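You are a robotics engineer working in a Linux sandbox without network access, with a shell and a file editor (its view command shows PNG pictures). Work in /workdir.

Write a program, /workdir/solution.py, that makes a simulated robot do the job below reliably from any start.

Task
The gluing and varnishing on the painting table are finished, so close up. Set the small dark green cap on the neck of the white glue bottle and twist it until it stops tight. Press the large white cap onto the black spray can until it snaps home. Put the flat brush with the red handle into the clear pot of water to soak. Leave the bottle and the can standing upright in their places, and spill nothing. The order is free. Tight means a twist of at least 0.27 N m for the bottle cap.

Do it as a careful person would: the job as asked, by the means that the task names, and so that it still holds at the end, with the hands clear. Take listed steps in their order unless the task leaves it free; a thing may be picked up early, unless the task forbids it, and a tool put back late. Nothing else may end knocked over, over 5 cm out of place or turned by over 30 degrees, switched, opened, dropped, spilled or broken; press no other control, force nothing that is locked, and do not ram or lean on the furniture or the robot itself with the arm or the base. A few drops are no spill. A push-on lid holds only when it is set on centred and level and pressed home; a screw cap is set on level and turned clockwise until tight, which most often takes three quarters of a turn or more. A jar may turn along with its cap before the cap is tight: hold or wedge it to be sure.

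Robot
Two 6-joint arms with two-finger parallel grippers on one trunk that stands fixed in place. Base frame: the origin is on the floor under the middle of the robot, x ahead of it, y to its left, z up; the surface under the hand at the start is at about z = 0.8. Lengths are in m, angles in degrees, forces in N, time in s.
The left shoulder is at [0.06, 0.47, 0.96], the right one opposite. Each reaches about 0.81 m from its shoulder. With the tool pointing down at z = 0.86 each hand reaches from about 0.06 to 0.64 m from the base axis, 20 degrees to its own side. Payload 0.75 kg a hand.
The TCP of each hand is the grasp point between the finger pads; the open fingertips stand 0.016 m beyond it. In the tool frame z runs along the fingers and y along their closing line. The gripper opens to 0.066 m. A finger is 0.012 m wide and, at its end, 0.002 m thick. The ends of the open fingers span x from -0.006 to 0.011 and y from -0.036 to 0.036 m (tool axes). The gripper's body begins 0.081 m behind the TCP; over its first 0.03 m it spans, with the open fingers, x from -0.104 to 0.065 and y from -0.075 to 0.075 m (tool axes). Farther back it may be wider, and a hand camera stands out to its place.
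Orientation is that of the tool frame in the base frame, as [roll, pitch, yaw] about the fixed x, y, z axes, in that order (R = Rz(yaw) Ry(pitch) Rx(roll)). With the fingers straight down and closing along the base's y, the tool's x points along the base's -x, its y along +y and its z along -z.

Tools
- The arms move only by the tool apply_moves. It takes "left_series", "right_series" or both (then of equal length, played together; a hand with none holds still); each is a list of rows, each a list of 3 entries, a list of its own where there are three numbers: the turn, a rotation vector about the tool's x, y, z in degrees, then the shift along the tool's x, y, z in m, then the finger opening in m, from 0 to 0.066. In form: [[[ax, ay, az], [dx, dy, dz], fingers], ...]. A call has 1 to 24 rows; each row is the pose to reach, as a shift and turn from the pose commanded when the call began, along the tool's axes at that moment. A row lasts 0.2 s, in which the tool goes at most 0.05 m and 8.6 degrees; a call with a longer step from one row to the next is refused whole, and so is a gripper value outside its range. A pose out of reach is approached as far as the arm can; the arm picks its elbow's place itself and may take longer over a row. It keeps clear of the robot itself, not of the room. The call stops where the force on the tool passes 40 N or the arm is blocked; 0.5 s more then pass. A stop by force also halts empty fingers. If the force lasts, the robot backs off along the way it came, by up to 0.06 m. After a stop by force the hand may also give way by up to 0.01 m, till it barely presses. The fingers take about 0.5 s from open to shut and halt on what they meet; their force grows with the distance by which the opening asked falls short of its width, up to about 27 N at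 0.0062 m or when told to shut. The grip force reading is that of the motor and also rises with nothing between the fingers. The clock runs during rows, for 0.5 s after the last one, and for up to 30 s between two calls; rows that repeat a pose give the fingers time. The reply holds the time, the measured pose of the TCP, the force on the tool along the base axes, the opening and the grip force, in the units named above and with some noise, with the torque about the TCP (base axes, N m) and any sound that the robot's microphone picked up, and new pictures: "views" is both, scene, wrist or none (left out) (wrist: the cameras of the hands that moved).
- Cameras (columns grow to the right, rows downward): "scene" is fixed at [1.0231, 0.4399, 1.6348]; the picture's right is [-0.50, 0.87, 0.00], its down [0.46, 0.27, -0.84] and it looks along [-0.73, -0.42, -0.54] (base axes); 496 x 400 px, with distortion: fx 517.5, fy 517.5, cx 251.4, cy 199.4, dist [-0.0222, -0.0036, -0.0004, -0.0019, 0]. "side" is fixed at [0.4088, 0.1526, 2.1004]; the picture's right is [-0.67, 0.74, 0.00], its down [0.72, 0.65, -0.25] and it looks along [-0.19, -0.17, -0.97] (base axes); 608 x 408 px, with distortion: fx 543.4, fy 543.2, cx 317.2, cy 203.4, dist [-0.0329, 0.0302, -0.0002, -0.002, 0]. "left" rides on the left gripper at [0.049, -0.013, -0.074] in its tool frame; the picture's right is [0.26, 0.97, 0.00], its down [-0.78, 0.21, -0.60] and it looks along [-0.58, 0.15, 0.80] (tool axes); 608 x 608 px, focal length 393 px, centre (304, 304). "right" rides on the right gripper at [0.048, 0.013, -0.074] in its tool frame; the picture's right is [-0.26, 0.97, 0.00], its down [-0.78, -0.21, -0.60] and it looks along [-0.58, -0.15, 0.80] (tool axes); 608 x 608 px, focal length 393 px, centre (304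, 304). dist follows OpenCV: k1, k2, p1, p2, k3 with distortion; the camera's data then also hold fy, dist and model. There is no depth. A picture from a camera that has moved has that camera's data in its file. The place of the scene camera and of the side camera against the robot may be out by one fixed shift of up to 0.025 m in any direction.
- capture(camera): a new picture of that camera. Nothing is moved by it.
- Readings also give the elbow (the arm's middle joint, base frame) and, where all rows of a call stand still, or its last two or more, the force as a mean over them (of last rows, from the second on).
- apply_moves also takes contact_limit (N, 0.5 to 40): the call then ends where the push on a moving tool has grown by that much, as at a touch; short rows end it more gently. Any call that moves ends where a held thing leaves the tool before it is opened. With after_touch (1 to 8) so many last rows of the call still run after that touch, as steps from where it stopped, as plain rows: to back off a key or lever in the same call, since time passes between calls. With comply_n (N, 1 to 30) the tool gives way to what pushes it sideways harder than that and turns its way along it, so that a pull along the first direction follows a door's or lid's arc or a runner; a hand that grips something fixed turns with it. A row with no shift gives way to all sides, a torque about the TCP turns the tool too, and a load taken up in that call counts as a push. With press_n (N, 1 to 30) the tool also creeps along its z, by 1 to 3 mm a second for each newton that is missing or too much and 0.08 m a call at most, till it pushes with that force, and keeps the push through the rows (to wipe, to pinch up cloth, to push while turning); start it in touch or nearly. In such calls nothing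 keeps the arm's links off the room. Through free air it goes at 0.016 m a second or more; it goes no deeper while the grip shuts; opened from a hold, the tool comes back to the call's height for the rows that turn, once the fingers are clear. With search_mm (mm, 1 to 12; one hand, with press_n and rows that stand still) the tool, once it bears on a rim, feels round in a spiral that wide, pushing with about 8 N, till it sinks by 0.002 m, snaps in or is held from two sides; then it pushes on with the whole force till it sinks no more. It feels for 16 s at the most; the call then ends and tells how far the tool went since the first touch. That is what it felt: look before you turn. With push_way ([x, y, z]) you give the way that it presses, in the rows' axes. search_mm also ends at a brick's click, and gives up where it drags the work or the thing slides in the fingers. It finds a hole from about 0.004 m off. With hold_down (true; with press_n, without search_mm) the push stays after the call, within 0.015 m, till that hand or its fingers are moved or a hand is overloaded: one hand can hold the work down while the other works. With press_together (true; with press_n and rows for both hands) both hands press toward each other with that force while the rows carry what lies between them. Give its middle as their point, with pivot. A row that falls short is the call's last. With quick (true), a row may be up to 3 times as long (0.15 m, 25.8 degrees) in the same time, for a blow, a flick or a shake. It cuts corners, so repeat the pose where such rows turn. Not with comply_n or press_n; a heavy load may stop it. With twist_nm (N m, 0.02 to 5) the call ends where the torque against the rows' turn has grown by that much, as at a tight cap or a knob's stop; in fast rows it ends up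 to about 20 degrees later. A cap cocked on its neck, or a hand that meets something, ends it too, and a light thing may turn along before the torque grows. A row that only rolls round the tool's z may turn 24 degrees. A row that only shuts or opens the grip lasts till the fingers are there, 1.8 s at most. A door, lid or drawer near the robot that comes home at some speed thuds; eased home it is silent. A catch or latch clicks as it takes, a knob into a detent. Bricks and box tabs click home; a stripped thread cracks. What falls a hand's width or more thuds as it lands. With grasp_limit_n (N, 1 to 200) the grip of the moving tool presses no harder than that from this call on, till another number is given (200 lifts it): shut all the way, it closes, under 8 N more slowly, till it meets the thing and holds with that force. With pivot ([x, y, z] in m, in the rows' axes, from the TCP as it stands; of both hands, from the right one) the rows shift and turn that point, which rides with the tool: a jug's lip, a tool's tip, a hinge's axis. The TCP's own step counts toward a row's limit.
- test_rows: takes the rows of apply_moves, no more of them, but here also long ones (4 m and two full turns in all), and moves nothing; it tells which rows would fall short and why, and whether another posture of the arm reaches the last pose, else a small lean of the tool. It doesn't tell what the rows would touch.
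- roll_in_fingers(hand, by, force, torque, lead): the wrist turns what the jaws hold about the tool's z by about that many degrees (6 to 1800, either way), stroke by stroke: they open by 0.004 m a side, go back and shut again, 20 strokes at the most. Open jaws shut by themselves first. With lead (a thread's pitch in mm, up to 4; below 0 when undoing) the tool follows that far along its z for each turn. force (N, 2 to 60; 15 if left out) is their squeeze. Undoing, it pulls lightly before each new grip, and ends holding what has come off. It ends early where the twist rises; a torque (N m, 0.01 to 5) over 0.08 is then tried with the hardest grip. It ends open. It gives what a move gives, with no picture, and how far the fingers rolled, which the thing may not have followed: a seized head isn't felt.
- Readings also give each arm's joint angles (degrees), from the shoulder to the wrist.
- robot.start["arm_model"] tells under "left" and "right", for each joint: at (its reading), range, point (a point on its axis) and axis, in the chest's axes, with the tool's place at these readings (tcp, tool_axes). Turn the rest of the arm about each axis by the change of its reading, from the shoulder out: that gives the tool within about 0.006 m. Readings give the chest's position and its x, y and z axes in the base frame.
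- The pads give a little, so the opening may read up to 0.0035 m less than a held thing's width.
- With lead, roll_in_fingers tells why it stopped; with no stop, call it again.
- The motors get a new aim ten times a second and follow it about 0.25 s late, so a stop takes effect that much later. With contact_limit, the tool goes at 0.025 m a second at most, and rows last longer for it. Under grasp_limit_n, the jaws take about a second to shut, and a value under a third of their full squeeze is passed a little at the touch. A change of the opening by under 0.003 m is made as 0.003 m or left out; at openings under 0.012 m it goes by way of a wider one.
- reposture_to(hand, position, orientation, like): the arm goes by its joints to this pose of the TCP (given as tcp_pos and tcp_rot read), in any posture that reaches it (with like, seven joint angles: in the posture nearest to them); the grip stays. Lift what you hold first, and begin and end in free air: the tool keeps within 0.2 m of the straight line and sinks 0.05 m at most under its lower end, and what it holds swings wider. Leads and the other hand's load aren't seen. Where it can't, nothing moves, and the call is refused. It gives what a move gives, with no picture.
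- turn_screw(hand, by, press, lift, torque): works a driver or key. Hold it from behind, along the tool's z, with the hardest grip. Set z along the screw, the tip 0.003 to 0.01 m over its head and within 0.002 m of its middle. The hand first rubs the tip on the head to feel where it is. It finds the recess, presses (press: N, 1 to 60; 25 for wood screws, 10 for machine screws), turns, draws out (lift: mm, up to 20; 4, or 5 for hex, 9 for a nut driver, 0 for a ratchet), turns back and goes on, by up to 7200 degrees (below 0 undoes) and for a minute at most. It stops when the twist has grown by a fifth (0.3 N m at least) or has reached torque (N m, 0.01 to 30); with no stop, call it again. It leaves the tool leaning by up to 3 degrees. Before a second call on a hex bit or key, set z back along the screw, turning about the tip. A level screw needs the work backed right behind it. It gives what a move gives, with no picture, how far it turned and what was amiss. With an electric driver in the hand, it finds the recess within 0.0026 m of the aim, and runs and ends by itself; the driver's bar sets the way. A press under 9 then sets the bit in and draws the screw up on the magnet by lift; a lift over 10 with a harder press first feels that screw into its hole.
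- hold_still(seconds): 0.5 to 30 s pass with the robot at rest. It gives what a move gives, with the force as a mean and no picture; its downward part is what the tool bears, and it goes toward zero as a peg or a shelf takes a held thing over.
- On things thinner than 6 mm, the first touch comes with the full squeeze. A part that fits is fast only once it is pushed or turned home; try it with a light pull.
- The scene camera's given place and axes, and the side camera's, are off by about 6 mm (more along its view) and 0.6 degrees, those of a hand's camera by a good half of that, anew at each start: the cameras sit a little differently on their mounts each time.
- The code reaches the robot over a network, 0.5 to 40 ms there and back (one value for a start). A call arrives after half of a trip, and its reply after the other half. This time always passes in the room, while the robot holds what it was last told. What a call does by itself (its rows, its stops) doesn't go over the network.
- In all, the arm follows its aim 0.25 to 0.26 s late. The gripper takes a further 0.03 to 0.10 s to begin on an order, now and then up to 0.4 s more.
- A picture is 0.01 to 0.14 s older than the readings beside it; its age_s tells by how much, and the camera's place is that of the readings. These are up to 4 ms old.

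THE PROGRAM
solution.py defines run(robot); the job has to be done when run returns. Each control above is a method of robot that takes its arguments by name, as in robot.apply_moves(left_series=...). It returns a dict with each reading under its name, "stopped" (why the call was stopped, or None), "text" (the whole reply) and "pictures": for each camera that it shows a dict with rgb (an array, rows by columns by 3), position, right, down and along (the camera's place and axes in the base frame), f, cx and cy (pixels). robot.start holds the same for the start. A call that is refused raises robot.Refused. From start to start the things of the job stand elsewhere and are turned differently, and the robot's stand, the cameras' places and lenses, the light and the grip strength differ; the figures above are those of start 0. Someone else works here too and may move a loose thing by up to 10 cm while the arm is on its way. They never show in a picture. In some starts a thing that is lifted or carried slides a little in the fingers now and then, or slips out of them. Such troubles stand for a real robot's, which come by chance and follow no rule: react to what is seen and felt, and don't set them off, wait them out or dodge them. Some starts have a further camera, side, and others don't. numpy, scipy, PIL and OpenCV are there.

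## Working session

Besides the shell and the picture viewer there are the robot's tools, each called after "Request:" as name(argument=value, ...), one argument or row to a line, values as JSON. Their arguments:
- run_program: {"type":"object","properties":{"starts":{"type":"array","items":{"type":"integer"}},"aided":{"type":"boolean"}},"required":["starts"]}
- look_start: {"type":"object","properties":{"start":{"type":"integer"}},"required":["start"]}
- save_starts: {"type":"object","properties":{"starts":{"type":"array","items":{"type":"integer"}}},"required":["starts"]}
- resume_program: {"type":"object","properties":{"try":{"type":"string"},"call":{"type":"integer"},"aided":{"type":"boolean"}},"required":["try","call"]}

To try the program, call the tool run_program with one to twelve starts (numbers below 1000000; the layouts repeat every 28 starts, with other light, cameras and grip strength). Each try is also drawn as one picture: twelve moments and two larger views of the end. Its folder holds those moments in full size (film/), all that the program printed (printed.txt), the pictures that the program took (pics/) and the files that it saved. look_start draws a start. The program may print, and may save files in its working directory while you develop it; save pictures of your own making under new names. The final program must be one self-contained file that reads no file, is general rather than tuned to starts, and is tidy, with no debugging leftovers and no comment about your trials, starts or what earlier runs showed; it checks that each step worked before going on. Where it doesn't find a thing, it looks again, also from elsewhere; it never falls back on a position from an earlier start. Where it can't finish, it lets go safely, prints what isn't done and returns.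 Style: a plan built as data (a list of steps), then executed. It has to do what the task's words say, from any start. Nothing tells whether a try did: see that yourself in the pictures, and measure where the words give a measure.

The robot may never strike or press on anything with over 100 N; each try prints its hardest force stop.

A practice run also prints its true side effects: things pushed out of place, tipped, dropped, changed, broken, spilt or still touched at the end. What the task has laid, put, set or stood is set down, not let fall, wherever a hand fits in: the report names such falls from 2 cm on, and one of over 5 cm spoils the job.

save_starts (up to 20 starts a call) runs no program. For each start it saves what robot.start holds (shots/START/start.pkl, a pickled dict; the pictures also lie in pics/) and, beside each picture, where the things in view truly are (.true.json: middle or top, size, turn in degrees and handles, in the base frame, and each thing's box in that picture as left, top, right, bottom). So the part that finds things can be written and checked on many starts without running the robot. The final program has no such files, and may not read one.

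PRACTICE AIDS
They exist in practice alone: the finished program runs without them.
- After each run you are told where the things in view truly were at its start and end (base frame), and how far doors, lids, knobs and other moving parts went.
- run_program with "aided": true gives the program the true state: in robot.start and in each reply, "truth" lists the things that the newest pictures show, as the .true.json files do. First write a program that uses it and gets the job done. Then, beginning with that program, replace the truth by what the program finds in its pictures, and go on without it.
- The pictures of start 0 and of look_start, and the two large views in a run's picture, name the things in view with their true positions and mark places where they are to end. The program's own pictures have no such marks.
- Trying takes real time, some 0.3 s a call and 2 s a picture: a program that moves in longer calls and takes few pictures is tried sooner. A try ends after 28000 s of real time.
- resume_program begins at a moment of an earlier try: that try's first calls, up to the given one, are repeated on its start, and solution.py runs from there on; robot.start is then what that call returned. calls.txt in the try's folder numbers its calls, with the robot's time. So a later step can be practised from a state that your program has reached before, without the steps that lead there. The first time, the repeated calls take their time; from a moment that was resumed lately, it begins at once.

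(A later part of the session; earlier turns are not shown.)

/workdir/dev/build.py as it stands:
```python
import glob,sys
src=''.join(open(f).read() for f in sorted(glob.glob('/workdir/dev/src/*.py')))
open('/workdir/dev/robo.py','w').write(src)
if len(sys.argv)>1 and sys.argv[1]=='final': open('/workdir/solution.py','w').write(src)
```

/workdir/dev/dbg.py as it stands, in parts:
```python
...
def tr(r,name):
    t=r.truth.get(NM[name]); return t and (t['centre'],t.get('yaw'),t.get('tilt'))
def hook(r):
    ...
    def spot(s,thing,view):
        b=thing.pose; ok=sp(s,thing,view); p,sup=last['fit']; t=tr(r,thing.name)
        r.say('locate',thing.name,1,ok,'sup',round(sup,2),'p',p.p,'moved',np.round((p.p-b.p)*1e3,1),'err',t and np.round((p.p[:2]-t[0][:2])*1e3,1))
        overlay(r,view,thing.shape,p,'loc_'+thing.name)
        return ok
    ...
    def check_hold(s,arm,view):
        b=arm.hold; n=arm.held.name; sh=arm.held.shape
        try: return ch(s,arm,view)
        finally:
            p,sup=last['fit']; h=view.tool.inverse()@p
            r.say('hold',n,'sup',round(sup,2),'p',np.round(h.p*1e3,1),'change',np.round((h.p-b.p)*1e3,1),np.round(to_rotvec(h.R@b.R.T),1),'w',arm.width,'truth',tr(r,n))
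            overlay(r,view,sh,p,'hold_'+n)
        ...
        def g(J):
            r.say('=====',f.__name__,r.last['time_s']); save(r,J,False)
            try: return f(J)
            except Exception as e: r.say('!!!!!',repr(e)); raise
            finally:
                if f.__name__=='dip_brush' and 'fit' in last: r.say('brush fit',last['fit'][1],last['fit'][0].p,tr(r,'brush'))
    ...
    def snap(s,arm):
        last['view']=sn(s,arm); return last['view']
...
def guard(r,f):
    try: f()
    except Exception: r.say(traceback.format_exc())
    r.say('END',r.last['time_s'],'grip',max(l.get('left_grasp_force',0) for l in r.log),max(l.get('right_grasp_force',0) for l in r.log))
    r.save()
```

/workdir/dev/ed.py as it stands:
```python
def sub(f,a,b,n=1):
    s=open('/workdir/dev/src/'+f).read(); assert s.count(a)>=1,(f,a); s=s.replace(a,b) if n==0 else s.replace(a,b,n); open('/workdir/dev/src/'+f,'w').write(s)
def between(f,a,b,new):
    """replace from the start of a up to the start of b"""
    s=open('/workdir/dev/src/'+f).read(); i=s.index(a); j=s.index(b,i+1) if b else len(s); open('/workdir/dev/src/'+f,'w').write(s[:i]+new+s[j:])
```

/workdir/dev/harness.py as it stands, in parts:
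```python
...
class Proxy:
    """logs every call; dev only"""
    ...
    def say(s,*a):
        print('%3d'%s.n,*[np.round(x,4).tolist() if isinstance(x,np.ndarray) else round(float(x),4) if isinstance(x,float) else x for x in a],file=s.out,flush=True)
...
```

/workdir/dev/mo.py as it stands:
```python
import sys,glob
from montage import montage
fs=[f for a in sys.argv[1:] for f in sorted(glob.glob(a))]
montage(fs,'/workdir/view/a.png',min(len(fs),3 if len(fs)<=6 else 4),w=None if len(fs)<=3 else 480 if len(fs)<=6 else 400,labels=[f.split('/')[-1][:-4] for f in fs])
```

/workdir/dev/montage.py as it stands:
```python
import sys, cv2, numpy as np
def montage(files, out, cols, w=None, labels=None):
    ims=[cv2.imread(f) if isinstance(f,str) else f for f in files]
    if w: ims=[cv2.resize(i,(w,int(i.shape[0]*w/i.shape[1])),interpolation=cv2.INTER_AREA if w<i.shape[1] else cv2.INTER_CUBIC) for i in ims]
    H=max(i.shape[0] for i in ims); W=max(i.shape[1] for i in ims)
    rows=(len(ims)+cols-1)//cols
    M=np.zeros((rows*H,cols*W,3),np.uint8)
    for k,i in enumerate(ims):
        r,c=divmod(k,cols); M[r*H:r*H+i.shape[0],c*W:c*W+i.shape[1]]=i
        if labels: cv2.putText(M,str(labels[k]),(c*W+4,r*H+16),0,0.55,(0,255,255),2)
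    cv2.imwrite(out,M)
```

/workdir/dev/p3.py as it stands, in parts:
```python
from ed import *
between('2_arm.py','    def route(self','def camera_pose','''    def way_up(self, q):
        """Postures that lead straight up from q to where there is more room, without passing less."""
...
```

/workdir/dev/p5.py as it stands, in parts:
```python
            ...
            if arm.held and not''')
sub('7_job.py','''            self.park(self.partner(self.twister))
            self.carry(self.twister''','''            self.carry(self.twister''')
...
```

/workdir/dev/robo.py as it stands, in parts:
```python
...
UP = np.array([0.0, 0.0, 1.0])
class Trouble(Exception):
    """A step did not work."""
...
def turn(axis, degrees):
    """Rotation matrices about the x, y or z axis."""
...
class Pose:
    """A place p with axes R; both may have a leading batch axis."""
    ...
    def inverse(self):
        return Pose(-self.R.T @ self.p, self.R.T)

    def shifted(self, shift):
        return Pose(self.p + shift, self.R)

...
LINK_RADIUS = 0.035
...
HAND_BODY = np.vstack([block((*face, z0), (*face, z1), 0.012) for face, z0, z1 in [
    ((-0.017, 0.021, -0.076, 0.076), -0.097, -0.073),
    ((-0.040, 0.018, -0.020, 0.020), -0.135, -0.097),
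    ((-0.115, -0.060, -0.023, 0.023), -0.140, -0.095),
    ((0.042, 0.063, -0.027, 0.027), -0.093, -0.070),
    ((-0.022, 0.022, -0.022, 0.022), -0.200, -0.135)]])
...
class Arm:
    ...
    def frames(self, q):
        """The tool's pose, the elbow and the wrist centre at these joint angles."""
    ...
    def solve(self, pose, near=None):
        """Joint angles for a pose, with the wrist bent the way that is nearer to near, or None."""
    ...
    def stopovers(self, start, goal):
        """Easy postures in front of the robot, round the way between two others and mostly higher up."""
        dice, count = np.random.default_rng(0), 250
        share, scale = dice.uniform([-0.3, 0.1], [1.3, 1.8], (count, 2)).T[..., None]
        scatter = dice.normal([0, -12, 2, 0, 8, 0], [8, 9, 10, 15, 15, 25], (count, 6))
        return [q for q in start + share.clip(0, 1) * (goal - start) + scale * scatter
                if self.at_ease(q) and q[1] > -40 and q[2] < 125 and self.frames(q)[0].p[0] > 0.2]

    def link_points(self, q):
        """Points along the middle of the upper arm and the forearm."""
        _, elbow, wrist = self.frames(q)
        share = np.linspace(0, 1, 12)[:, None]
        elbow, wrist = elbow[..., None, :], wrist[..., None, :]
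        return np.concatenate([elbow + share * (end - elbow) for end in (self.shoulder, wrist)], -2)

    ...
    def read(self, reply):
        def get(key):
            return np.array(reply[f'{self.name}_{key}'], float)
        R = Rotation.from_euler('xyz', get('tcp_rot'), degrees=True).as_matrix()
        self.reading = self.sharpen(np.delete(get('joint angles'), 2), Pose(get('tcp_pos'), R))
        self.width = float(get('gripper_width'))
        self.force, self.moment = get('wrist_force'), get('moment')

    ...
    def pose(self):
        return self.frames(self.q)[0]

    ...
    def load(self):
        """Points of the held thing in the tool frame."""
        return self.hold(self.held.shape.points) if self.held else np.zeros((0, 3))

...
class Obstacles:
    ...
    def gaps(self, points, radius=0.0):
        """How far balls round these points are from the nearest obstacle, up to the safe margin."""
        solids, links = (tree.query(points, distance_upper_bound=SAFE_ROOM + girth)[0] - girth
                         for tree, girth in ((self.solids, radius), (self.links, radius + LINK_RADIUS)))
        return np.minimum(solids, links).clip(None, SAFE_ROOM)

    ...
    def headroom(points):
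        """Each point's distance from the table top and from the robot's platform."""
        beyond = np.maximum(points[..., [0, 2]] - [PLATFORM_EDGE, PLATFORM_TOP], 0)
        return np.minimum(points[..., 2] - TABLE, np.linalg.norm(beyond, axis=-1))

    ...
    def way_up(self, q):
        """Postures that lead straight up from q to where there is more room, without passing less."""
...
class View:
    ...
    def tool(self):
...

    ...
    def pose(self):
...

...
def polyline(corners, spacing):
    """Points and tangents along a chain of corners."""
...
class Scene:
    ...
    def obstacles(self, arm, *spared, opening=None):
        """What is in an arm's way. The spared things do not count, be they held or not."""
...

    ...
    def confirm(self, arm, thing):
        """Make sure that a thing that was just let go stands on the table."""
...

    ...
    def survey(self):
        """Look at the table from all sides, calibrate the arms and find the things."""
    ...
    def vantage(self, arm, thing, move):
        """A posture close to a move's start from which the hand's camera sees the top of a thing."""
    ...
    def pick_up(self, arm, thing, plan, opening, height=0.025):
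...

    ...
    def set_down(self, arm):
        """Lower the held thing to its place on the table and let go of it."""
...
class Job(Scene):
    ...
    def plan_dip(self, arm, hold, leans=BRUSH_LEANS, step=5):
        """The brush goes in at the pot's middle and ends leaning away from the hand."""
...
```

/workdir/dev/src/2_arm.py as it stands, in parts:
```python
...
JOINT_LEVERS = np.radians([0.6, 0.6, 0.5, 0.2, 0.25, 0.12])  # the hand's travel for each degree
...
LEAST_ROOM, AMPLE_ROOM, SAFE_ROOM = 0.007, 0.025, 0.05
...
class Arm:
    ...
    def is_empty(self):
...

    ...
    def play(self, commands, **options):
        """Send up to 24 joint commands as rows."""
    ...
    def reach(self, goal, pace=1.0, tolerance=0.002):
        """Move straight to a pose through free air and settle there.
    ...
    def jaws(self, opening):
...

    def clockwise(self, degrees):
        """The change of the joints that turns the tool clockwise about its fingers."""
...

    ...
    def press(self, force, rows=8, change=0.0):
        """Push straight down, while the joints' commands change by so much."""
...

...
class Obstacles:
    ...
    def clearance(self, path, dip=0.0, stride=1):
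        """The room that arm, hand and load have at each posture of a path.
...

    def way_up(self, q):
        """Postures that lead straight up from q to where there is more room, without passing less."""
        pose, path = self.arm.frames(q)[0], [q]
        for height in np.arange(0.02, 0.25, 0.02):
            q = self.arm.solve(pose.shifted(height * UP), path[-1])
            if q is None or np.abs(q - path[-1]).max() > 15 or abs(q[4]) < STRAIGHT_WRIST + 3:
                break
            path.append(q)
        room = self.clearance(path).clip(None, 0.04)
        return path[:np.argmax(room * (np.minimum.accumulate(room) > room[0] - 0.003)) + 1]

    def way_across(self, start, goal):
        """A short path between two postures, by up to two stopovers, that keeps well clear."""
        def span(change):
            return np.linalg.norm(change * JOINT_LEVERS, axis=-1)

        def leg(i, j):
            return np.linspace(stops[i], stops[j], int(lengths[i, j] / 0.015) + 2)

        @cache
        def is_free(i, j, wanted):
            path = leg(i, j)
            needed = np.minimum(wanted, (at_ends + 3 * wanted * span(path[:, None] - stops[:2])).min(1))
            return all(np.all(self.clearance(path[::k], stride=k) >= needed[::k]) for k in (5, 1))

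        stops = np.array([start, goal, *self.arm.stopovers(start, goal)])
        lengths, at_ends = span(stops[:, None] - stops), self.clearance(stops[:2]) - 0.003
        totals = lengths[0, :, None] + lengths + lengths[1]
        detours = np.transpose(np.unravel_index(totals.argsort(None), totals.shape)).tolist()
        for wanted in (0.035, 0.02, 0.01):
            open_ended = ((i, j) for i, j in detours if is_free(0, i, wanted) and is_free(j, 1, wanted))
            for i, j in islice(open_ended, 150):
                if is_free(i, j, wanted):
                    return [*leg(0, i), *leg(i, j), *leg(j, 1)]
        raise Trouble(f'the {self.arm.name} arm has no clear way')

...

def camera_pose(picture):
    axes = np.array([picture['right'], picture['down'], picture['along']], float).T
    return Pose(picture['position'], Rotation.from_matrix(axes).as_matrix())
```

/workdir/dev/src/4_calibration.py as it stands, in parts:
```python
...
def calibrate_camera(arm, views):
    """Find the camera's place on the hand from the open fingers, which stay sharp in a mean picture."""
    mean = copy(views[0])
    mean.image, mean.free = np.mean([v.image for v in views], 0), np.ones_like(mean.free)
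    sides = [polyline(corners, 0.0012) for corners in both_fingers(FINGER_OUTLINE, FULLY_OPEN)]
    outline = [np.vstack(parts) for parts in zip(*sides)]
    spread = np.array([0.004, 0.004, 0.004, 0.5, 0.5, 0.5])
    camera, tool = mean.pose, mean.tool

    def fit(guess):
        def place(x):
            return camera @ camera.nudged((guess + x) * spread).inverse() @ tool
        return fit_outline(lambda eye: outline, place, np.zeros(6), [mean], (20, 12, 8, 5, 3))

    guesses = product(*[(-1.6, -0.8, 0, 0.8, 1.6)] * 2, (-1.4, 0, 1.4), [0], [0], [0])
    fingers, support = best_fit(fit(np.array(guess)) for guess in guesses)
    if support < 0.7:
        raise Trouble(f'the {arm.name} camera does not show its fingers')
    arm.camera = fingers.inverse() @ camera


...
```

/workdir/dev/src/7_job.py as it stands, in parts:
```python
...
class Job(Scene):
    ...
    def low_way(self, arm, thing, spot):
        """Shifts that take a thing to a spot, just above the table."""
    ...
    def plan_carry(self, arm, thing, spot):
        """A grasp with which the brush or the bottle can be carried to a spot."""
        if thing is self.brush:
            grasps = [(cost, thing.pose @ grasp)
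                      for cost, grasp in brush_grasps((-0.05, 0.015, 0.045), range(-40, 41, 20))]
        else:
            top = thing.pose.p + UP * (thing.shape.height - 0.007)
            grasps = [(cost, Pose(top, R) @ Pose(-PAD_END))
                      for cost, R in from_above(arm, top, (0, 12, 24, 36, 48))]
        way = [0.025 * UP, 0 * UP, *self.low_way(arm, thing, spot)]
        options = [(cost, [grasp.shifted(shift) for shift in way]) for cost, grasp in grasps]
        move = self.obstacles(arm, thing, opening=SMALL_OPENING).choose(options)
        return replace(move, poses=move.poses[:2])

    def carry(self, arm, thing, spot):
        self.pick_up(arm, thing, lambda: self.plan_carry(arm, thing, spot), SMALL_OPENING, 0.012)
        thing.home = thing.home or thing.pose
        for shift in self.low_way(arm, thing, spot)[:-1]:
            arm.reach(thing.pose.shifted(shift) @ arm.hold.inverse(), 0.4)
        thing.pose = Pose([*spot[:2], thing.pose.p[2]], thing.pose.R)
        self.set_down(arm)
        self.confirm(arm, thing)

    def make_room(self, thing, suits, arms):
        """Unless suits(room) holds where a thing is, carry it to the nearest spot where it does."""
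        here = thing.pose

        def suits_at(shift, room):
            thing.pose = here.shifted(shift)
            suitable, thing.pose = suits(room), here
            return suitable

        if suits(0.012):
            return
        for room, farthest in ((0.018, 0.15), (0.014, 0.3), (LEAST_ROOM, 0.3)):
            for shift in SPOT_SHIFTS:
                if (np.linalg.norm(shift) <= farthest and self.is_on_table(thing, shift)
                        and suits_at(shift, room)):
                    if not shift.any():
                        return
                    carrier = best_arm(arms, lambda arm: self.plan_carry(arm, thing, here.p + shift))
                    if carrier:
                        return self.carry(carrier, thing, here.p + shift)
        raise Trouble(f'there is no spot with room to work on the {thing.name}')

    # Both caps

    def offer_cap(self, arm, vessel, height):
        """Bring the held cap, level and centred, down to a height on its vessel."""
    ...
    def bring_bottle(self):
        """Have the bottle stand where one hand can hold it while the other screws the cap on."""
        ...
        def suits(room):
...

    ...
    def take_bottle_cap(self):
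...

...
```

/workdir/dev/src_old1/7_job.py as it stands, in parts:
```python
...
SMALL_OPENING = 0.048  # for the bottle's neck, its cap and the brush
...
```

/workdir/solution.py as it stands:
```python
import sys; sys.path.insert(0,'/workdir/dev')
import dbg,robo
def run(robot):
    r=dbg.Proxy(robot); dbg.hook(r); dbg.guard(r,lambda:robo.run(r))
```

```bash
cd /workdir/dev; python - <<'E'
from ed import *
sub('4_calibration.py','product(*[(-1.6, -0.8, 0, 0.8, 1.6)] * 2, (-1.4, 0, 1.4), [0], [0], [0])','product(*[np.linspace(-2.1, 2.1, 7)] * 2, (-1.6, 0, 1.6), [0], [0], [0])')
sub('4_calibration.py','support < 0.7:','support < 0.8:')
E
python build.py; ls ../runs/034_start101/ck_* | xargs -n1 basename | tr '\n' ' '; cat > t10.py <<'E'
from dbg import *
np.set_printoptions(suppress=True,linewidth=200,precision=3)
def diag(ob,q):
    a=ob.arm; tool,links=a.frames([q])[0],a.link_points([q]); body,ends=tool(HAND_BODY),tool(ob.ends)
    return np.round([1e3*r.min() for r in (ob.gaps(body),ob.gaps(ends),ob.gaps(links,LINK_RADIUS),ob.headroom(body),ob.headroom(ends),ob.headroom(links)-LINK_RADIUS)])
J=pickle.load(open('/workdir/runs/034_start101/ck_089.pkl','rb'))[0]; a=J.left; ob=J.obstacles(a)
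class R: start=pickle.load(open('/workdir/runs/034_start101/ck_089.pkl','rb'))[2]
J.robot=R
print(a.q.round(),a.pose.p,a.pose.axis,{k:t.pose.p[:2].round(3).tolist() for k,t in J.things.items()})
m=J.plan_dip(a,a.hold); g=J.vantage(a,J.pot,m); print('goal',g.round(),a.frames(g)[0].p,diag(ob,g),'move',m.posture.round(),m.room)
up=ob.way_up(a.q); dn=ob.way_up(g); print(len(up),len(dn),diag(ob,up[-1]),diag(ob,dn[-1]),len(a.stopovers(up[-1],dn[-1])))
for s in (0,.02,.05,.1,.15,.2,.3): 
    q=a.solve(a.pose.shifted(s*UP),a.q); print('  up',s,q is not None and (q.round(),diag(ob,q)))
for s in np.linspace(0,1,11): print('  line',round(s,1),diag(ob,up[-1]+(dn[-1]-up[-1])*s))
E
OMP_NUM_THREADS=1 timeout 550 python t10.py; cd ../runs; grep -E "=====|!!!!!|hold bottle |LOCATE bottle " 034_start101/dev.txt | awk '/bring_bottle/{f=1} f' | cut -c1-170 | head -24
```

```text
ck_000.pkl ck_033.pkl ck_048.pkl ck_064.pkl ck_065.pkl ck_089.pkl ck_133.pkl ck_157.pkl ck_203.pkl ck_222.pkl ck_263.pkl ck_282.pkl ck_325.pkl ck_348.pkl ck_395.pkl ck_423.pkl ck_432.pkl ck_462.pkl ck_480.pkl ck_506.pkl ck_507.pkl ck_539.pkl ck_573.pkl ck_609.pkl ck_641.pkl ck_675.pkl ck_711.pkl ck_743.pkl ck_777.pkl ck_813.pkl ck_845.pkl [73. 39. 70. -2. 51.  5.] [ 0.231 -0.089  0.863] [ 0.12  -0.308 -0.944] {'bottle': [0.399, 0.176], 'bottle cap': [0.295, 0.131], 'can': [0.388, -0.137], 'pot': [0.391, 0.001], 'brush': [0.254, -0.15]}
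goal [ 52. -17. 110.  23.  39. 151.] [0.282 0.112 1.128] [ 50.  50.  50. 271. 158. 100.] move [ 51.  21.  68.  22.  42. 152.] 0.033804111354021116
2 1 [ 50.  50.  50. 103.  47. 100.] [ 50.  50.  50. 271. 158. 100.] 167
  up 0 (array([73., 39., 70., -2., 51.,  5.]), array([ 50.,  50.,  50.,  83.,  33., 100.]))
  up 0.02 (array([73., 38., 69., -2., 54.,  5.]), array([ 50.,  50.,  50., 103.,  47., 100.]))
  up 0.05 (array([73., 36., 66., -2., 58.,  5.]), array([ 50.,  50.,  50., 133.,  74., 100.]))
  up 0.1 (array([73., 35., 59., -2., 67.,  5.]), array([ 50.,  50.,  50., 183., 122., 100.]))
  up 0.15 (array([73., 35., 49., -2., 76.,  5.]), array([ 50.,  50.,  50., 233., 171., 100.]))
  up 0.2 (array([73., 39., 33., -2., 89.,  4.]), array([ 50.,  50.,  50., 283., 221., 100.]))
  up 0.3 False
  line 0.0 [ 50.  50.  50. 103.  47. 100.]
  line 0.1 [ 40.  33.  50. 131.  77. 100.]
  line 0.2 [ 50.   2.  50. 157. 107. 100.]
  line 0.3 [ 50.   2.  50. 186. 139. 100.]
  line 0.4 [ 50.  35.  50. 204. 155. 100.]
  line 0.5 [ 50.  37.  50. 224. 158. 100.]
  line 0.6 [ 50.  43.  50. 243. 157. 100.]
  line 0.7 [ 50.  50.  50. 261. 155. 100.]
  line 0.8 [ 50.  50.  50. 274. 155. 100.]
  line 0.9 [ 50.  50.  50. 268. 160. 100.]
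  line 1.0 [ 50.  50.  50. 271. 158. 100.]
432 ===== bring_bottle 828.0
445 hold bottle sup 0.79 p [1.1, 2.3, 159.3] change [-2.6, 1.5, -0.3] [0.3, -0.8, 0.2] w 0.0235 truth ([0.397, 0.176, 0.888], 145.0, 0)
455 hold bottle sup 0.67 p [-52.2, 3.5, 163.3] change [-53.3, 1.2, 4.0] [-0.6, -18.1, -0.1] w 0.023 truth ([0.287, 0.217, 0.881], 151.0, 22)
462 ===== take_bottle_cap 876.6
480 hold bottle cap sup 0.86 p [-1.6, 3.1, 23.3] change [-0.9, 4.5, 0.2] [-1.3, -0.0, -0.0] w 0.0284 truth ([0.293, 0.131, 0.835], -91.0, 1)
480 ===== set_bottle_cap 896.1
482 hold bottle cap sup 0.93 p [-1.6, 3.3, 23.3] change [-0.1, 0.2, -0.0] [0.8, -0.1, -0.0] w 0.0281 truth ([0.284, 0.246, 1.017], -46.0, 1)
486 hold bottle cap sup 0.89 p [-1.8, 3.2, 23.6] change [-0.1, -0.1, 0.3] [0.3, -0.1, 0.0] w 0.0281 truth ([0.262, 0.245, 0.98], -46.0, 1)
506 ===== park 931.9
507 ===== hold_bottle 935.9
507 !!!!! Trouble('the right hand has no room to work')
507 ===== make_safe 935.9
539 LOCATE bottle 14 True sup 0.69 p [0.2674, 0.2474, 0.8006] moved [-0.9, 0.9, 4.5] err [3.4, 0.4]
539 ===== park 998.7
539 ===== hold_bottle 998.7
539 !!!!! Trouble('the right hand has no room to work')
539 ===== make_safe 998.7
573 LOCATE bottle 14 True sup 0.58 p [0.2684, 0.2464, 0.8017] moved [1.0, -0.9, 1.1] err [4.4, -0.6]
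573 ===== park 1072.8
573 ===== hold_bottle 1072.8
573 !!!!! Trouble('the right hand has no room to work')
573 ===== make_safe 1072.8
609 LOCATE bottle 14 True sup 0.73 p [0.2685, 0.2476, 0.8001] moved [0.2, 1.2, -1.6] err [4.5, 0.6]
609 ===== park 1149.9
```

```bash
cd /workdir/runs; awk -v a=436 -v b=463 '$1>=a&&$1<=b' 034_start101/dev.txt | cut -c1-190; python - <<'E'
import pickle,numpy as np
log=pickle.load(open('034_start101/log.pkl','rb'))
for l in log:
    if 443<=l['n']<=461: print(l['n'],l['call'],l['time_s'],l.get('left_tcp_pos'),l.get('left_wrist_force'),l.get('left_moment'),l.get('left_gripper_width'),[(t['name'],t['centre'],t.get('tilt')) for t in l.get('truth') or [] if 'bottle' in t['name']])
E
cd 034_start101; python /workdir/dev/mo.py 'ov/44[0-9]*' 'ov/45*' 'ov/46[0-2]*'
```

```text
436 reach left [0.401, 0.1747, 0.9835] calls 2 err [-0.5, -1.5, 0.2] [-0.1, 0.0, 0.4] q [41.0, 19.0, 79.0, -0.0, 82.0, -0.0]
437 locate bottle 1 True sup 0.69 p [0.399, 0.1767, 0.7992] moved [-0.1, 0.3, -0.3] err [5.0, 2.7]
439 reach left [0.4009, 0.175, 0.9832] calls 2 err [0.6, -0.3, 1.2] [0.6, 0.2, -0.5] q [41.0, 19.0, 79.0, 1.0, 82.0, 0.0]
440 reach left [0.4009, 0.175, 0.9582] calls 1 err [-0.7, 1.1, -1.1] [0.2, 0.1, 0.3] q [41.0, 20.0, 82.0, 0.0, 78.0, -1.0]
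441 jaws left 0.0 -> 0.0235 at [0.4018, 0.1743, 0.9588]
444 reach left [0.4018, 0.1743, 0.9708] calls 3 err [-0.2, 0.8, 2.1] [-0.2, 0.4, 0.1] q [41.0, 20.0, 80.0, 0.0, 80.0, -1.0]
445 hold bottle sup 0.79 p [1.1, 2.3, 159.3] change [-2.6, 1.5, -0.3] [0.3, -0.8, 0.2] w 0.0235 truth ([0.397, 0.176, 0.888], 145.0, 0)
448 reach left [0.3998, 0.1729, 0.9705] calls 3 err [0.8, -1.0, -1.8] [-0.2, -0.0, 0.1] q [41.0, 20.0, 80.0, -0.0, 81.0, 0.0]
451 reach left [0.3298, 0.2026, 0.9705] calls 3 err [-1.2, -1.2, -4.8] [-0.0, -0.9, 0.2] q [45.0, 6.0, 99.0, -0.0, 75.0, 4.0]
454 reach left [0.2599, 0.2324, 0.9705] calls 3 err [-0.7, -0.3, -0.4] [-0.1, 0.0, 0.2] q [50.0, -6.0, 114.0, -0.0, 72.0, 9.0]
455 hold bottle sup 0.67 p [-52.2, 3.5, 163.3] change [-53.3, 1.2, 4.0] [-0.6, -18.1, -0.1] w 0.023 truth ([0.287, 0.217, 0.881], 151.0, 22)
457 reach left [0.2604, 0.2328, 0.9737] calls 2 err [0.5, -0.8, -0.7] [0.2, 0.0, 0.1] q [48.0, 5.0, 102.0, 3.0, 91.0, 6.0]
459 jaws left 0.048 -> 0.0478 at [0.2616, 0.2315, 0.971]
461 reach left [0.2606, 0.2324, 1.0144] calls 2 err [-0.0, 0.3, -1.3] [-0.1, 0.1, 0.1] q [48.0, 4.0, 96.0, 3.0, 99.0, 6.0]
462 locate bottle 1 True sup 0.82 p [0.2655, 0.2486, 0.7986] moved [6.3, 12.3, -0.6] err [1.5, 3.6]
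462 ===== take_bottle_cap 876.6
443 apply_moves 854.4 [0.3989, 0.1701, 0.9635] [-0.9, 0.3, -9.9] [-0.15, -0.3, 0.06] 0.0235 [('glue bottle', [0.396, 0.175, 0.888], 1), ('bottle cap', [0.29, 0.13, 0.809], 0)]
444 apply_moves 855.2 [0.3998, 0.1706, 0.9639] [3.0, -2.6, -8.4] [0.03, 0.16, -0.02] 0.0235 [('glue bottle', [0.397, 0.176, 0.888], 0), ('bottle cap', [0.29, 0.13, 0.809], 0)]Traceback (most recent call last):
  File "<stdin>", line 4, in <module>
KeyError: 'time_s'
```

View /workdir/view/a.png

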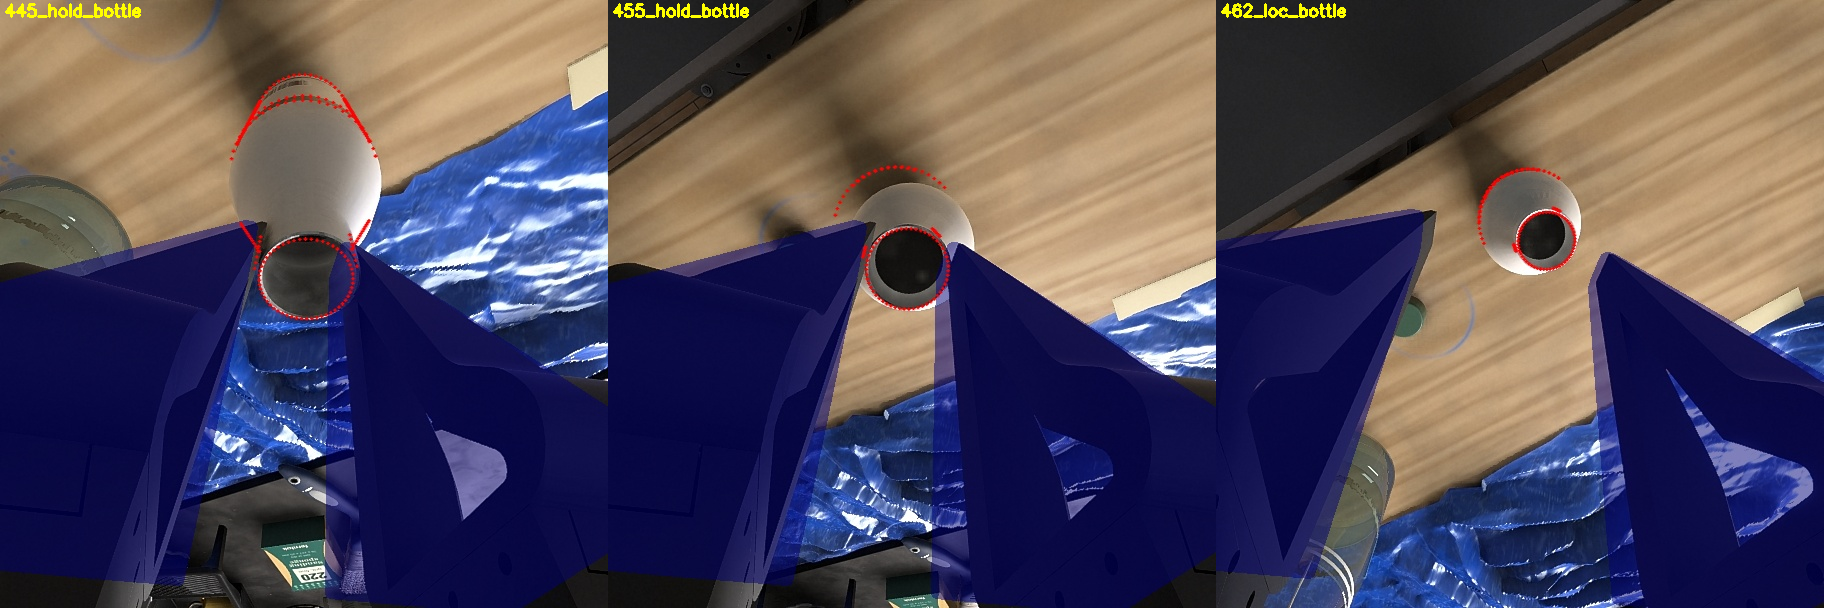

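```bash
cd /workdir/runs; python - <<'E'
import pickle,numpy as np
log=pickle.load(open('034_start101/log.pkl','rb'))
for l in log:
    if 443<=l['n']<=461: print(l['n'],l['call'][:5],len(l['kw'].get('left_series',[])),l.get('time_s'),l.get('left_tcp_pos'),l.get('left_wrist_force'),l.get('left_moment'),l.get('left_gripper_width'),[(t['centre'],t.get('tilt')) for t in l.get('truth') or [] if 'glue' in t['name']])
E
grep -h "hold bottle sup" 029*/dev.txt 033*/dev.txt 034*/dev.txt | sed 's/ p \[[^]]*\]//' | awk '{print $NF}' | sort | uniq -c; awk -v a=160 -v b=300 '$1>=a&&$1<=b' 034_start85/dev.txt | sed -n '/set_bottle_cap/,/make_safe/p' | cut -c1-170 | head -60
```

```text
443 apply 2 854.4 [0.3989, 0.1701, 0.9635] [-0.9, 0.3, -9.9] [-0.15, -0.3, 0.06] 0.0235 [([0.396, 0.175, 0.888], 1)]
444 apply 1 855.2 [0.3998, 0.1706, 0.9639] [3.0, -2.6, -8.4] [0.03, 0.16, -0.02] 0.0235 [([0.397, 0.176, 0.888], 0)]
445 captu 0 None None None None None [([0.397, 0.176, 0.888], 0)]
446 apply 1 856.6 [0.3989, 0.1693, 0.9675] [-0.1, 1.3, -10.9] [-0.27, -0.19, 0.0] 0.0235 [([0.396, 0.175, 0.892], 1)]
447 apply 1 857.3 [0.3958, 0.1683, 0.9675] [-3.2, 3.3, -4.8] [-0.17, -0.27, -0.08] 0.0235 [([0.393, 0.174, 0.892], 1)]
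448 apply 1 858.0 [0.3958, 0.1683, 0.9675] [-8.4, 7.4, -4.1] [0.18, 0.13, 0.03] 0.0235 [([0.392, 0.174, 0.892], 1)]
449 apply 11 860.8 [0.3312, 0.1975, 0.9714] [12.6, -10.4, 2.2] [0.25, 0.13, 0.0] 0.023 [([0.343, 0.194, 0.88], 7)]
450 apply 1 861.5 [0.3291, 0.1972, 0.9711] [7.9, -5.2, 11.2] [-0.07, -0.31, -0.04] 0.023 [([0.342, 0.194, 0.881], 7)]
451 apply 1 862.2 [0.3267, 0.1966, 0.9711] [8.8, -7.8, 16.2] [0.06, -0.49, -0.04] 0.023 [([0.341, 0.194, 0.881], 8)]
452 apply 11 865.0 [0.2529, 0.2309, 0.9602] [11.2, -10.4, -0.6] [0.25, 0.19, -0.06] 0.023 [([0.291, 0.214, 0.879], 30)]
453 apply 2 865.9 [0.2527, 0.2304, 0.9629] [0.9, -2.7, -11.0] [-0.21, -0.19, 0.02] 0.023 [([0.288, 0.216, 0.88], 27)]
454 apply 1 866.7 [0.2562, 0.2275, 0.9672] [2.0, -0.8, -8.0] [0.15, 0.28, 0.01] 0.023 [([0.287, 0.217, 0.881], 22)]
455 captu 0 None None None None None [([0.287, 0.217, 0.881], 22)]
456 apply 11 870.3 [0.256, 0.2262, 0.9723] [-10.6, 9.2, -6.1] [-0.18, -0.31, 0.03] 0.0227 [([0.261, 0.238, 0.881], 6)]
457 apply 1 871.0 [0.2556, 0.2276, 0.9711] [-7.0, 6.1, -0.6] [-0.19, -0.25, 0.04] 0.0227 [([0.26, 0.239, 0.88], 6)]
458 apply 2 872.0 [0.2565, 0.2276, 0.9709] [-1.5, 2.2, 16.0] [0.44, 0.36, -0.03] 0.0227 [([0.261, 0.239, 0.88], 6)]
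459 apply 3 873.3 [0.2575, 0.2267, 0.9675] [0.4, 0.5, 5.4] [0.07, 0.17, 0.0] 0.0478 [([0.263, 0.245, 0.879], 1)]
460 apply 9 875.7 [0.2558, 0.2282, 1.0041] [1.5, -2.1, -9.4] [-0.18, -0.3, 0.02] 0.0478 [([0.264, 0.245, 0.878], 0)]
461 apply 2 876.6 [0.2574, 0.2273, 1.0121] [0.8, -1.9, -8.2] [-0.28, -0.13, 0.05] 0.0478 [([0.264, 0.245, 0.878], 0)]
     70 0)
     31 1)
      2 2)
      1 22)
259 ===== set_bottle_cap 437.3
261 hold bottle cap sup 0.95 p [-0.0, 0.1, 18.5] change [0.1, 0.0, -0.1] [-0.0, -0.2, -0.0] w 0.0281 truth ([0.374, 0.139, 1.014], -67.0, 0)
261 locate bottle 1 True sup 0.87 p [0.3757, 0.1655, 0.8013] moved [-0.2, 0.4, 1.7] err [-0.3, 0.5]
263 reach left [0.3757, 0.1654, 0.9918] calls 2 err [0.3, 1.1, 0.4] [-0.2, -0.2, -0.0] q [44.0, 16.0, 82.0, -0.0, 82.0, -0.0]
264 hold bottle cap sup 0.86 p [0.1, -0.0, 18.3] change [0.1, -0.2, -0.2] [0.2, -0.2, 0.0] w 0.0281 truth ([0.377, 0.166, 0.982], -66.0, 0)
264 presence bottle  0.93 ([0.376, 0.165, 0.878], 85.0, 0)
267 reach left [0.3759, 0.1653, 0.9796] calls 3 err [-0.3, -0.2, 2.6] [0.4, -0.1, -0.7] q [44.0, 17.0, 83.0, 0.0, 80.0, 1.0]
268 reach left [0.3759, 0.165, 0.977] calls 1 err [-0.1, -0.1, 0.0] [0.0, -0.0, 0.0] q [44.0, 17.0, 83.0, 0.0, 80.0, 1.0]
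269 press (2,) p [0.3774, 0.1631, 0.9752] F [0.2, -0.1, 6.6] Mz 0.05 q6 0
270 press (3,) p [0.3752, 0.1651, 0.9754] F [-2.9, 2.6, 3.5] Mz 0.07 q6 0
271 press (4,) p [0.3767, 0.1642, 0.9751] F [-4.2, 4.0, 5.3] Mz -0.02 q6 0
274 reach left [0.3759, 0.165, 0.98] calls 3 err [-0.4, -0.1, 0.2] [-0.2, 0.0, -0.1] q [44.0, 17.0, 83.0, -0.0, 80.0, 1.0]
276 reach left [0.3779, 0.165, 0.977] calls 2 err [0.3, -0.6, 1.7] [0.2, 0.4, -0.1] q [44.0, 17.0, 83.0, 0.0, 80.0, 0.0]
277 press (2,) p [0.3777, 0.1645, 0.9752] F [-1.0, -0.3, 5.2] Mz 0.03 q6 0
278 press (3,) p [0.3774, 0.1648, 0.9751] F [5.4, -4.0, 11.5] Mz 0.04 q6 0
279 press (4,) p [0.3774, 0.1649, 0.9751] F [2.1, -2.7, 8.0] Mz 0.03 q6 0
282 reach left [0.3779, 0.165, 0.98] calls 3 err [0.5, 0.1, 0.1] [-0.2, 0.1, 0.1] q [44.0, 17.0, 83.0, -0.0, 81.0, 0.0]
284 reach left [0.3749, 0.1667, 0.977] calls 2 err [-0.4, -0.5, -0.6] [0.2, -0.1, 0.0] q [44.0, 16.0, 84.0, 0.0, 80.0, 0.0]
285 press (2,) p [0.3745, 0.1665, 0.9708] F [10.7, -10.4, 4.1] Mz 0.03 q6 0
286 press (1, 5) p [0.3746, 0.1664, 0.9691] F [8.9, -8.6, 4.3] Mz -0.03 q6 0
287 jaws left 0.048 -> 0.0483 at [0.3743, 0.1666, 0.9683]
289 reach left [0.3746, 0.1664, 1.0191] calls 2 err [0.9, -0.3, -0.4] [-0.0, 0.1, 0.0] q [44.0, 15.0, 78.0, 0.0, 86.0, 0.0]
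290 presence bottle capped 0.9 ([0.375, 0.166, 0.878], 85.0, 0)
290 presence bottle  0.66 ([0.375, 0.166, 0.878], 85.0, 0)
290 ===== park 477.9
291 ===== hold_bottle 482.3
292 jaws right 0.066 -> 0.0657 at [0.269, -0.3496, 1.157]
295 reposture right [59.0, 16.0, 87.0, 40.0, 13.0, -17.0] -> [67.0, 25.0, 84.0, 54.0, -12.0, -36.0] err [0.1, -0.4, 0.4, 3.4, -0.4, -3.6] dt 1.2
297 locate bottle 1 True sup 0.55 p [0.3744, 0.1678, 0.7992] moved [-1.4, 2.2, -2.1] err [-0.6, 1.8]
298 reach right [0.3319, 0.1326, 0.8875] calls 1 err [1.2, 0.2, -1.4] [-0.2, -0.3, -0.4] q [76.0, 49.0, 83.0, 54.0, -47.0, -38.0]
299 locate bottle 1 True sup 0.72 p [0.3745, 0.167, 0.7988] moved [0.2, -0.8, -0.5] err [-0.5, 1.0]
300 reach right [0.3321, 0.1319, 0.887] calls 1 err [-0.4, 0.3, -0.1] [0.3, -0.2, 0.3] q [76.0, 49.0, 82.0, 55.0, -47.0, -38.0]
```

```bash
cd /workdir/runs; python - <<'E'
import glob,re,pickle,numpy as np
np.set_printoptions(suppress=True,linewidth=200,precision=1)
for d in sorted(glob.glob('033*')+glob.glob('034*')):
    L=open(d+'/dev.txt').read().split('\n'); log={l['n']:l for l in pickle.load(open(d+'/log.pkl','rb'))}
    on=False; out=[]
    for l in L:
        if '=====' in l: 
            if on: print(d[-8:],*out); out=[]
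            on='set_bottle_cap' in l
        if on and ' press (' in l and '(1, 5)' not in l:
            n=int(l.split()[0]); T={t['name']:np.array(t['centre']) for t in log[n].get('truth') or []}
            if 'press (2,)' in l:
                T0={t['name']:np.array(t['centre']) for t in log[n-1].get('truth') or []}
                out.append('| %s>'%((T0['bottle cap']-T0['glue bottle'])[:2]*1e3).round().astype(int).tolist() if len(T0)>1 and 'bottle cap' in T0 and 'glue bottle' in T0 else '|?')
            out.append('%s'%((T['bottle cap']-T['glue bottle'])*1e3).round().astype(int).tolist() if 'bottle cap' in T and 'glue bottle' in T else '?')
E
```

```text
_start47 | [-1, 1]> [-2, 2, 87] [-1, 1, 87] [-1, 2, 86] | [0, 1]> [0, 0, 80]
_start61 | [0, 1]> [-1, 0, 87] [1, 0, 79]
_start64 | [-2, 0]> [-2, 0, 87] [-2, 0, 87] [-2, -1, 87] | [0, 0]> [0, 0, 84]
_start66 | [-1, 1]> [-1, 2, 87] [-1, 2, 87] [-1, 2, 87] | [1, 2]> [0, 3, 88] [1, 3, 87] [1, 2, 87] | [-2, 3]> [-2, 3, 88] [-2, 4, 87] [-2, 3, 87] | [-2, -1]> [-2, -1, 91] [-1, 0, 87] [0, 1, 78]
_start67 | [-2, 1]> [-1, 0, 87] [-1, 0, 87] [0, 0, 79]
_start69 | [-1, 0]> [-1, 2, 87] [-1, 2, 88] [0, 1, 85]
_start70 | [0, 1]> [1, 1, 88] [1, 1, 88] [1, 1, 88] | [2, 1]> [4, 0, 89] [1, 1, 88] [1, 1, 88] | [-1, 4]> [-1, 5, 88] [-1, 5, 88] [-2, 5, 87] | [-1, 0]> [-1, 1, 90] [-1, 0, 78]
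_start74 | [1, 2]> [2, 1, 88] [1, 1, 88] [1, 1, 88] | [3, 2]> [6, -1, 88] [5, -1, 88] [3, 1, 87] | [-1, 2]> [-2, 3, 87] [-1, 3, 87] [-2, 3, 88] | [0, 0]> [0, -1, 83]
_start77 | [-2, -1]> [-1, -2, 88] [-1, -2, 87] [-1, -2, 87] | [0, 0]> [0, 0, 88] [0, -1, 79]
_start78 | [0, 0]> [0, -1, 88] [0, -1, 88] [0, -1, 79]
_start80 | [-1, 1]> [-1, 1, 87] [0, 0, 79]
_start82 | [0, 2]> [-1, 3, 88] [0, 2, 88] [0, 2, 87] | [2, 2]> [2, 1, 89] [1, 1, 88] [1, 2, 87] | [-1, 3]> [-1, 4, 88] [-1, 3, 87] [-1, 3, 87] | [-2, -1]> [-1, -2, 91] [-2, -1, 88] [-2, 0, 87] | [1, 2]> [0, 3, 88] [0, 2, 87] [0, 3, 87] | [-2, 0]> [-3, 2, 88] [-3, 2, 87] [-3, 1, 87] | [0, -1]> [1, -2, 91] [-1, 0, 78]
start100 | [-3, 0]> [-2, -1, 87] [-3, 0, 87] [-2, 0, 87] | [0, 0]> [0, 0, 84]
start101 | [-1, 1]> [1, -1, 88] [0, -1, 88] [-1, 1, 83] | [1, 0]> [0, 1, 85] [1, 0, 79]
_start84 | [1, 1]> [1, 1, 88] [1, 1, 87] [0, 2, 87] | [3, 1]> [3, 1, 88] [3, 1, 88] [3, 1, 88] | [1, 2]> [0, 2, 87] [0, 2, 87] [1, 2, 87] | [-1, -1]> [-1, -1, 82]
_start85 | [1, 1]> [2, 0, 88] [2, 0, 87] [1, 1, 87] | [3, 1]> [4, 1, 88] [4, 1, 88] [3, 0, 88] | [-1, 3]> [-1, 3, 87] [-1, 3, 87] [-2, 3, 88] | [0, -1]> [0, -2, 88] [0, -1, 87] [0, -1, 87] | [2, 3]> [2, 3, 88] [1, 3, 88] [1, 3, 88] | [-1, 0]> [-1, 0, 88] [-2, 0, 88] [-2, 0, 88] | [2, -1]> [2, -1, 88] [2, 0, 88] [2, -1, 87]
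_start85 | [0, -1]> [2, -3, 88] [1, -1, 87] [1, -1, 88] | [2, -1]> [2, -1, 87] [2, -1, 87] [2, -1, 87] | [-1, 1]> [-1, 1, 83]
_start86 | [-1, 1]> [0, 0, 86]
_start87 | [1, 0]> [2, -1, 88] [1, 0, 88] [-1, 1, 87] | [3, 0]> [3, 0, 88] [2, 0, 88] [3, 0, 88] | [0, 2]> [0, 1, 88] [-1, 2, 88] [-1, 2, 87] | [0, -2]> [0, -2, 88] [0, -2, 88] [0, -2, 88] | [2, 1]> [1, 2, 88] [1, 2, 88] [1, 1, 87] | [-1, 0]> [-1, 0, 81]
_start88 | [-1, 0]> [-1, 0, 83]
_start90 | [0, 0]> [1, -1, 87] [2, -1, 88] [0, 1, 79]
_start91 | [-1, 0]> [-1, 1, 87] [-1, 1, 87] [-1, 2, 87] | [3, -4]> [2, -3, 88] [2, -3, 88] [2, -3, 89] | [-1, -1]> [-1, -1, 87] [0, -1, 86] [-1, 0, 79]
_start93 | [-1, 0]> [0, -1, 83]
_start96 | [-1, 0]> [0, 0, 80]
```

```bash
cd /workdir/dev; cat > p6.py <<'E'
from ed import *
sub('2_arm.py','''    def way_up(self, q):
        """Postures that lead straight up from q to where there is more room, without passing less."""''','''    def way_up(self, q, high):
        """Postures that lead straight up from q without losing room: to the top if high, else to more room."""''')
sub('2_arm.py','''        room = self.clearance(path).clip(None, 0.04)
        return path[:np.argmax(room * (np.minimum.accumulate(room) > room[0] - 0.003)) + 1]
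''','''        room = self.clearance(path).clip(None, 0.04)
        room = room[np.minimum.accumulate(room) > room[0] - 0.003]
        return path[:len(room) if high else room.argmax() + 1]
''')
between('2_arm.py','    def way_across(self','def camera_pose','''    def way_across(self, start, goal, wanted):
        """A short path between two postures, by up to two stopovers, with the wanted room; or None."""
        def span(change):
            return np.linalg.norm(change * JOINT_LEVERS, axis=-1)

        def leg(i, j):
            return np.linspace(stops[i], stops[j], int(lengths[i, j] / 0.015) + 2)

        @cache
        def is_free(i, j):
            path = leg(i, j)
            needed = np.minimum(wanted, (at_ends + 3 * wanted * span(path[:, None] - stops[:2])).min(1))
            return all(np.all(self.clearance(path[::k], stride=k) >= needed[::k]) for k in (5, 1))

        stops = np.array([start, goal, *self.arm.stopovers(start, goal)])
        lengths, at_ends = span(stops[:, None] - stops), self.clearance(stops[:2]) - 0.003
        costs = lengths[0, :, None] + lengths + lengths[1] + 0.3 * (lengths > 0)
        detours = np.transpose(np.unravel_index(costs.argsort(None), costs.shape)).tolist()
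        for i, j in islice(((i, j) for i, j in detours if is_free(0, i) and is_free(j, 1)), 100):
            if is_free(i, j):
                return [*leg(0, i), *leg(i, j), *leg(j, 1)]
        return None

    def route(self, goal):
        """A path of postures from the present one to goal that keeps well clear between its ends."""
        for wanted, high in product((0.035, 0.02, 0.01), (False, True)):
            rise, descent = self.way_up(self.arm.q, high), self.way_up(goal, high)[::-1]
            across = self.way_across(rise[-1], descent[0], wanted)
            if across:
                return np.array([*rise, *across, *descent])
        raise Trouble(f'the {self.arm.name} arm has no clear way')


''')
between('7_job.py','    def carry(self','    def make_room','''    def carry(self, arm, thing, spot):
        """Move a thing in short stages, so that it is lifted again if it sinks in the jaws."""
        self.pick_up(arm, thing, lambda: self.plan_carry(arm, thing, spot), SMALL_OPENING, 0.012)
        thing.home = thing.home or thing.pose
        way = self.low_way(arm, thing, spot)[:-1]
        for shift in (way[0], *polyline(way, 0.04)[0], way[-1]):
            arm.reach(thing.pose.shifted(shift) @ arm.hold.inverse(), 0.4, 0.004)
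            self.check_hold(arm, self.snap(arm))
        thing.pose = Pose([*spot[:2], thing.pose.p[2]], thing.pose.R)
        self.set_down(arm)
        self.confirm(arm, thing)

''')
sub('7_job.py','''                    if carrier:
                        return self.carry(carrier, thing, here.p + shift)
''','''                    if carrier:
                        self.carry(carrier, thing, here.p + shift)
                        if not suits(LEAST_ROOM):
                            raise Trouble(f'the {thing.name} came to stand off its new spot')
                        return
''')
sub('7_job.py','(thing.shape.height - 0.007)','(thing.shape.height - 0.009)')
E
python p6.py; python build.py; cat > t10.py <<'E'
from dbg import *
np.set_printoptions(suppress=True,linewidth=200,precision=3)
span=lambda p:np.linalg.norm(np.diff(p,axis=0)*JOINT_LEVERS,axis=1).sum()
for n in (89,157,222,282,348,423):
    K=pickle.load(open('/workdir/runs/034_start101/ck_%03d.pkl'%n,'rb')); J=K[0]; a=J.left; ob=J.obstacles(a)
    class R: start=K[2]
    J.robot=R
    if not a.held: continue
    m=J.plan_dip(a,a.hold); g=J.vantage(a,J.pot,m); t=time.time(); p=ob.route(g); print(n,span(p),span(p[[0,-1]]),ob.clearance(p).min(),time.time()-t,p[:,1].min(),p[:,2].min())
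E
OMP_NUM_THREADS=1 timeout 200 python t10.py; cat > e2.py <<'E'
import sys; sys.path.insert(0,'/workdir/dev')
import dbg,robo
from dbg import *
def run(robot):
    r=dbg.Proxy(robot); dbg.hook(r)
    def go():
        J=Job(r); J.survey(); J.bring_bottle(); J.take_bottle_cap(); a=J.twister; b=J.bottle
        J.offer_cap(a,b,b.shape.height+.003); c=a.pose; dice=np.random.default_rng(1)
        def rel(): return (np.array(tr(r,'bottle cap')[0])-tr(r,'bottle')[0])*1e3
        for k in range(48):
            mode=k%3; ang=dice.uniform(0,360); want=turn('z',ang)@[dice.uniform(.001,.0028),0,0]
            a.reach(Pose(a.pose.p*[1,1,0]+UP*c.p[2],c.R),.3,.0007); d=rel()*[1e-3,1e-3,0]
            a.reach(Pose((a.pose.p-d+want)*[1,1,0]+UP*c.p[2],c.R),.3,.0007); d0=rel(); out=[]; y0=tr(r,'bottle')
            for i,f in enumerate((2,3,4)):
                if mode==0:
                    q=a.solve(Pose([*a.pose.p[:2],a.pose.p[2]],a.pose.R),a.q); a.press(f)
                elif mode==1: a.press(f,8,a.clockwise((-30,-30,-30)[i]))
                else:
                    ch=[a.command+a.clockwise(x) for x in (-12,0,-12,0,-12,0,-12,0)]
                    a.play(ch,press_n=f,push_way=(-a.frames(a.command)[0].R[2]).tolist())
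                out.append(rel().round().astype(int).tolist())
                if out[-1][2]<85: break
            r.say('**',mode,d0.round(),'%.1f'%np.hypot(*d0[:2]),'IN ' if out[-1][2]<85 else 'out',out,y0,tr(r,'bottle'))
            a.reach(a.pose.shifted((c.p[2]-a.pose.p[2]+.002)*UP),.3)
            if a.is_empty() or tr(r,'bottle')[0][2]>.88: r.say('** abort'); break
    dbg.guard(r,go)
E
cp e2.py ../solution.py
```

```text
89 0.9346076071503049 0.7899094584055185 0.032907421294298335 0.9053418636322021 -17.075538051962873 68.88852421536096
157 0.9276969684438001 0.7754336840507383 0.031037530284667807 0.5946226119995117 -16.859139349735035 61.39887015972282
222 0.9265742737626711 0.7728857519266933 0.032649392459739475 0.5413227081298828 -16.12235558999341 60.49440354349569
282 0.9274781993243518 0.7832672440299456 0.03398845476936142 0.5719821453094482 -16.598271499798273 68.73126930306911
348 0.9365649607430983 0.7932186643819344 0.03620483801716781 0.6757686138153076 -16.68167009021581 67.75295827709732
423 0.879130464165484 0.7936280727873278 0.03651119813369738 0.4612746238708496 -16.849758263030058 66.07357654190524
```

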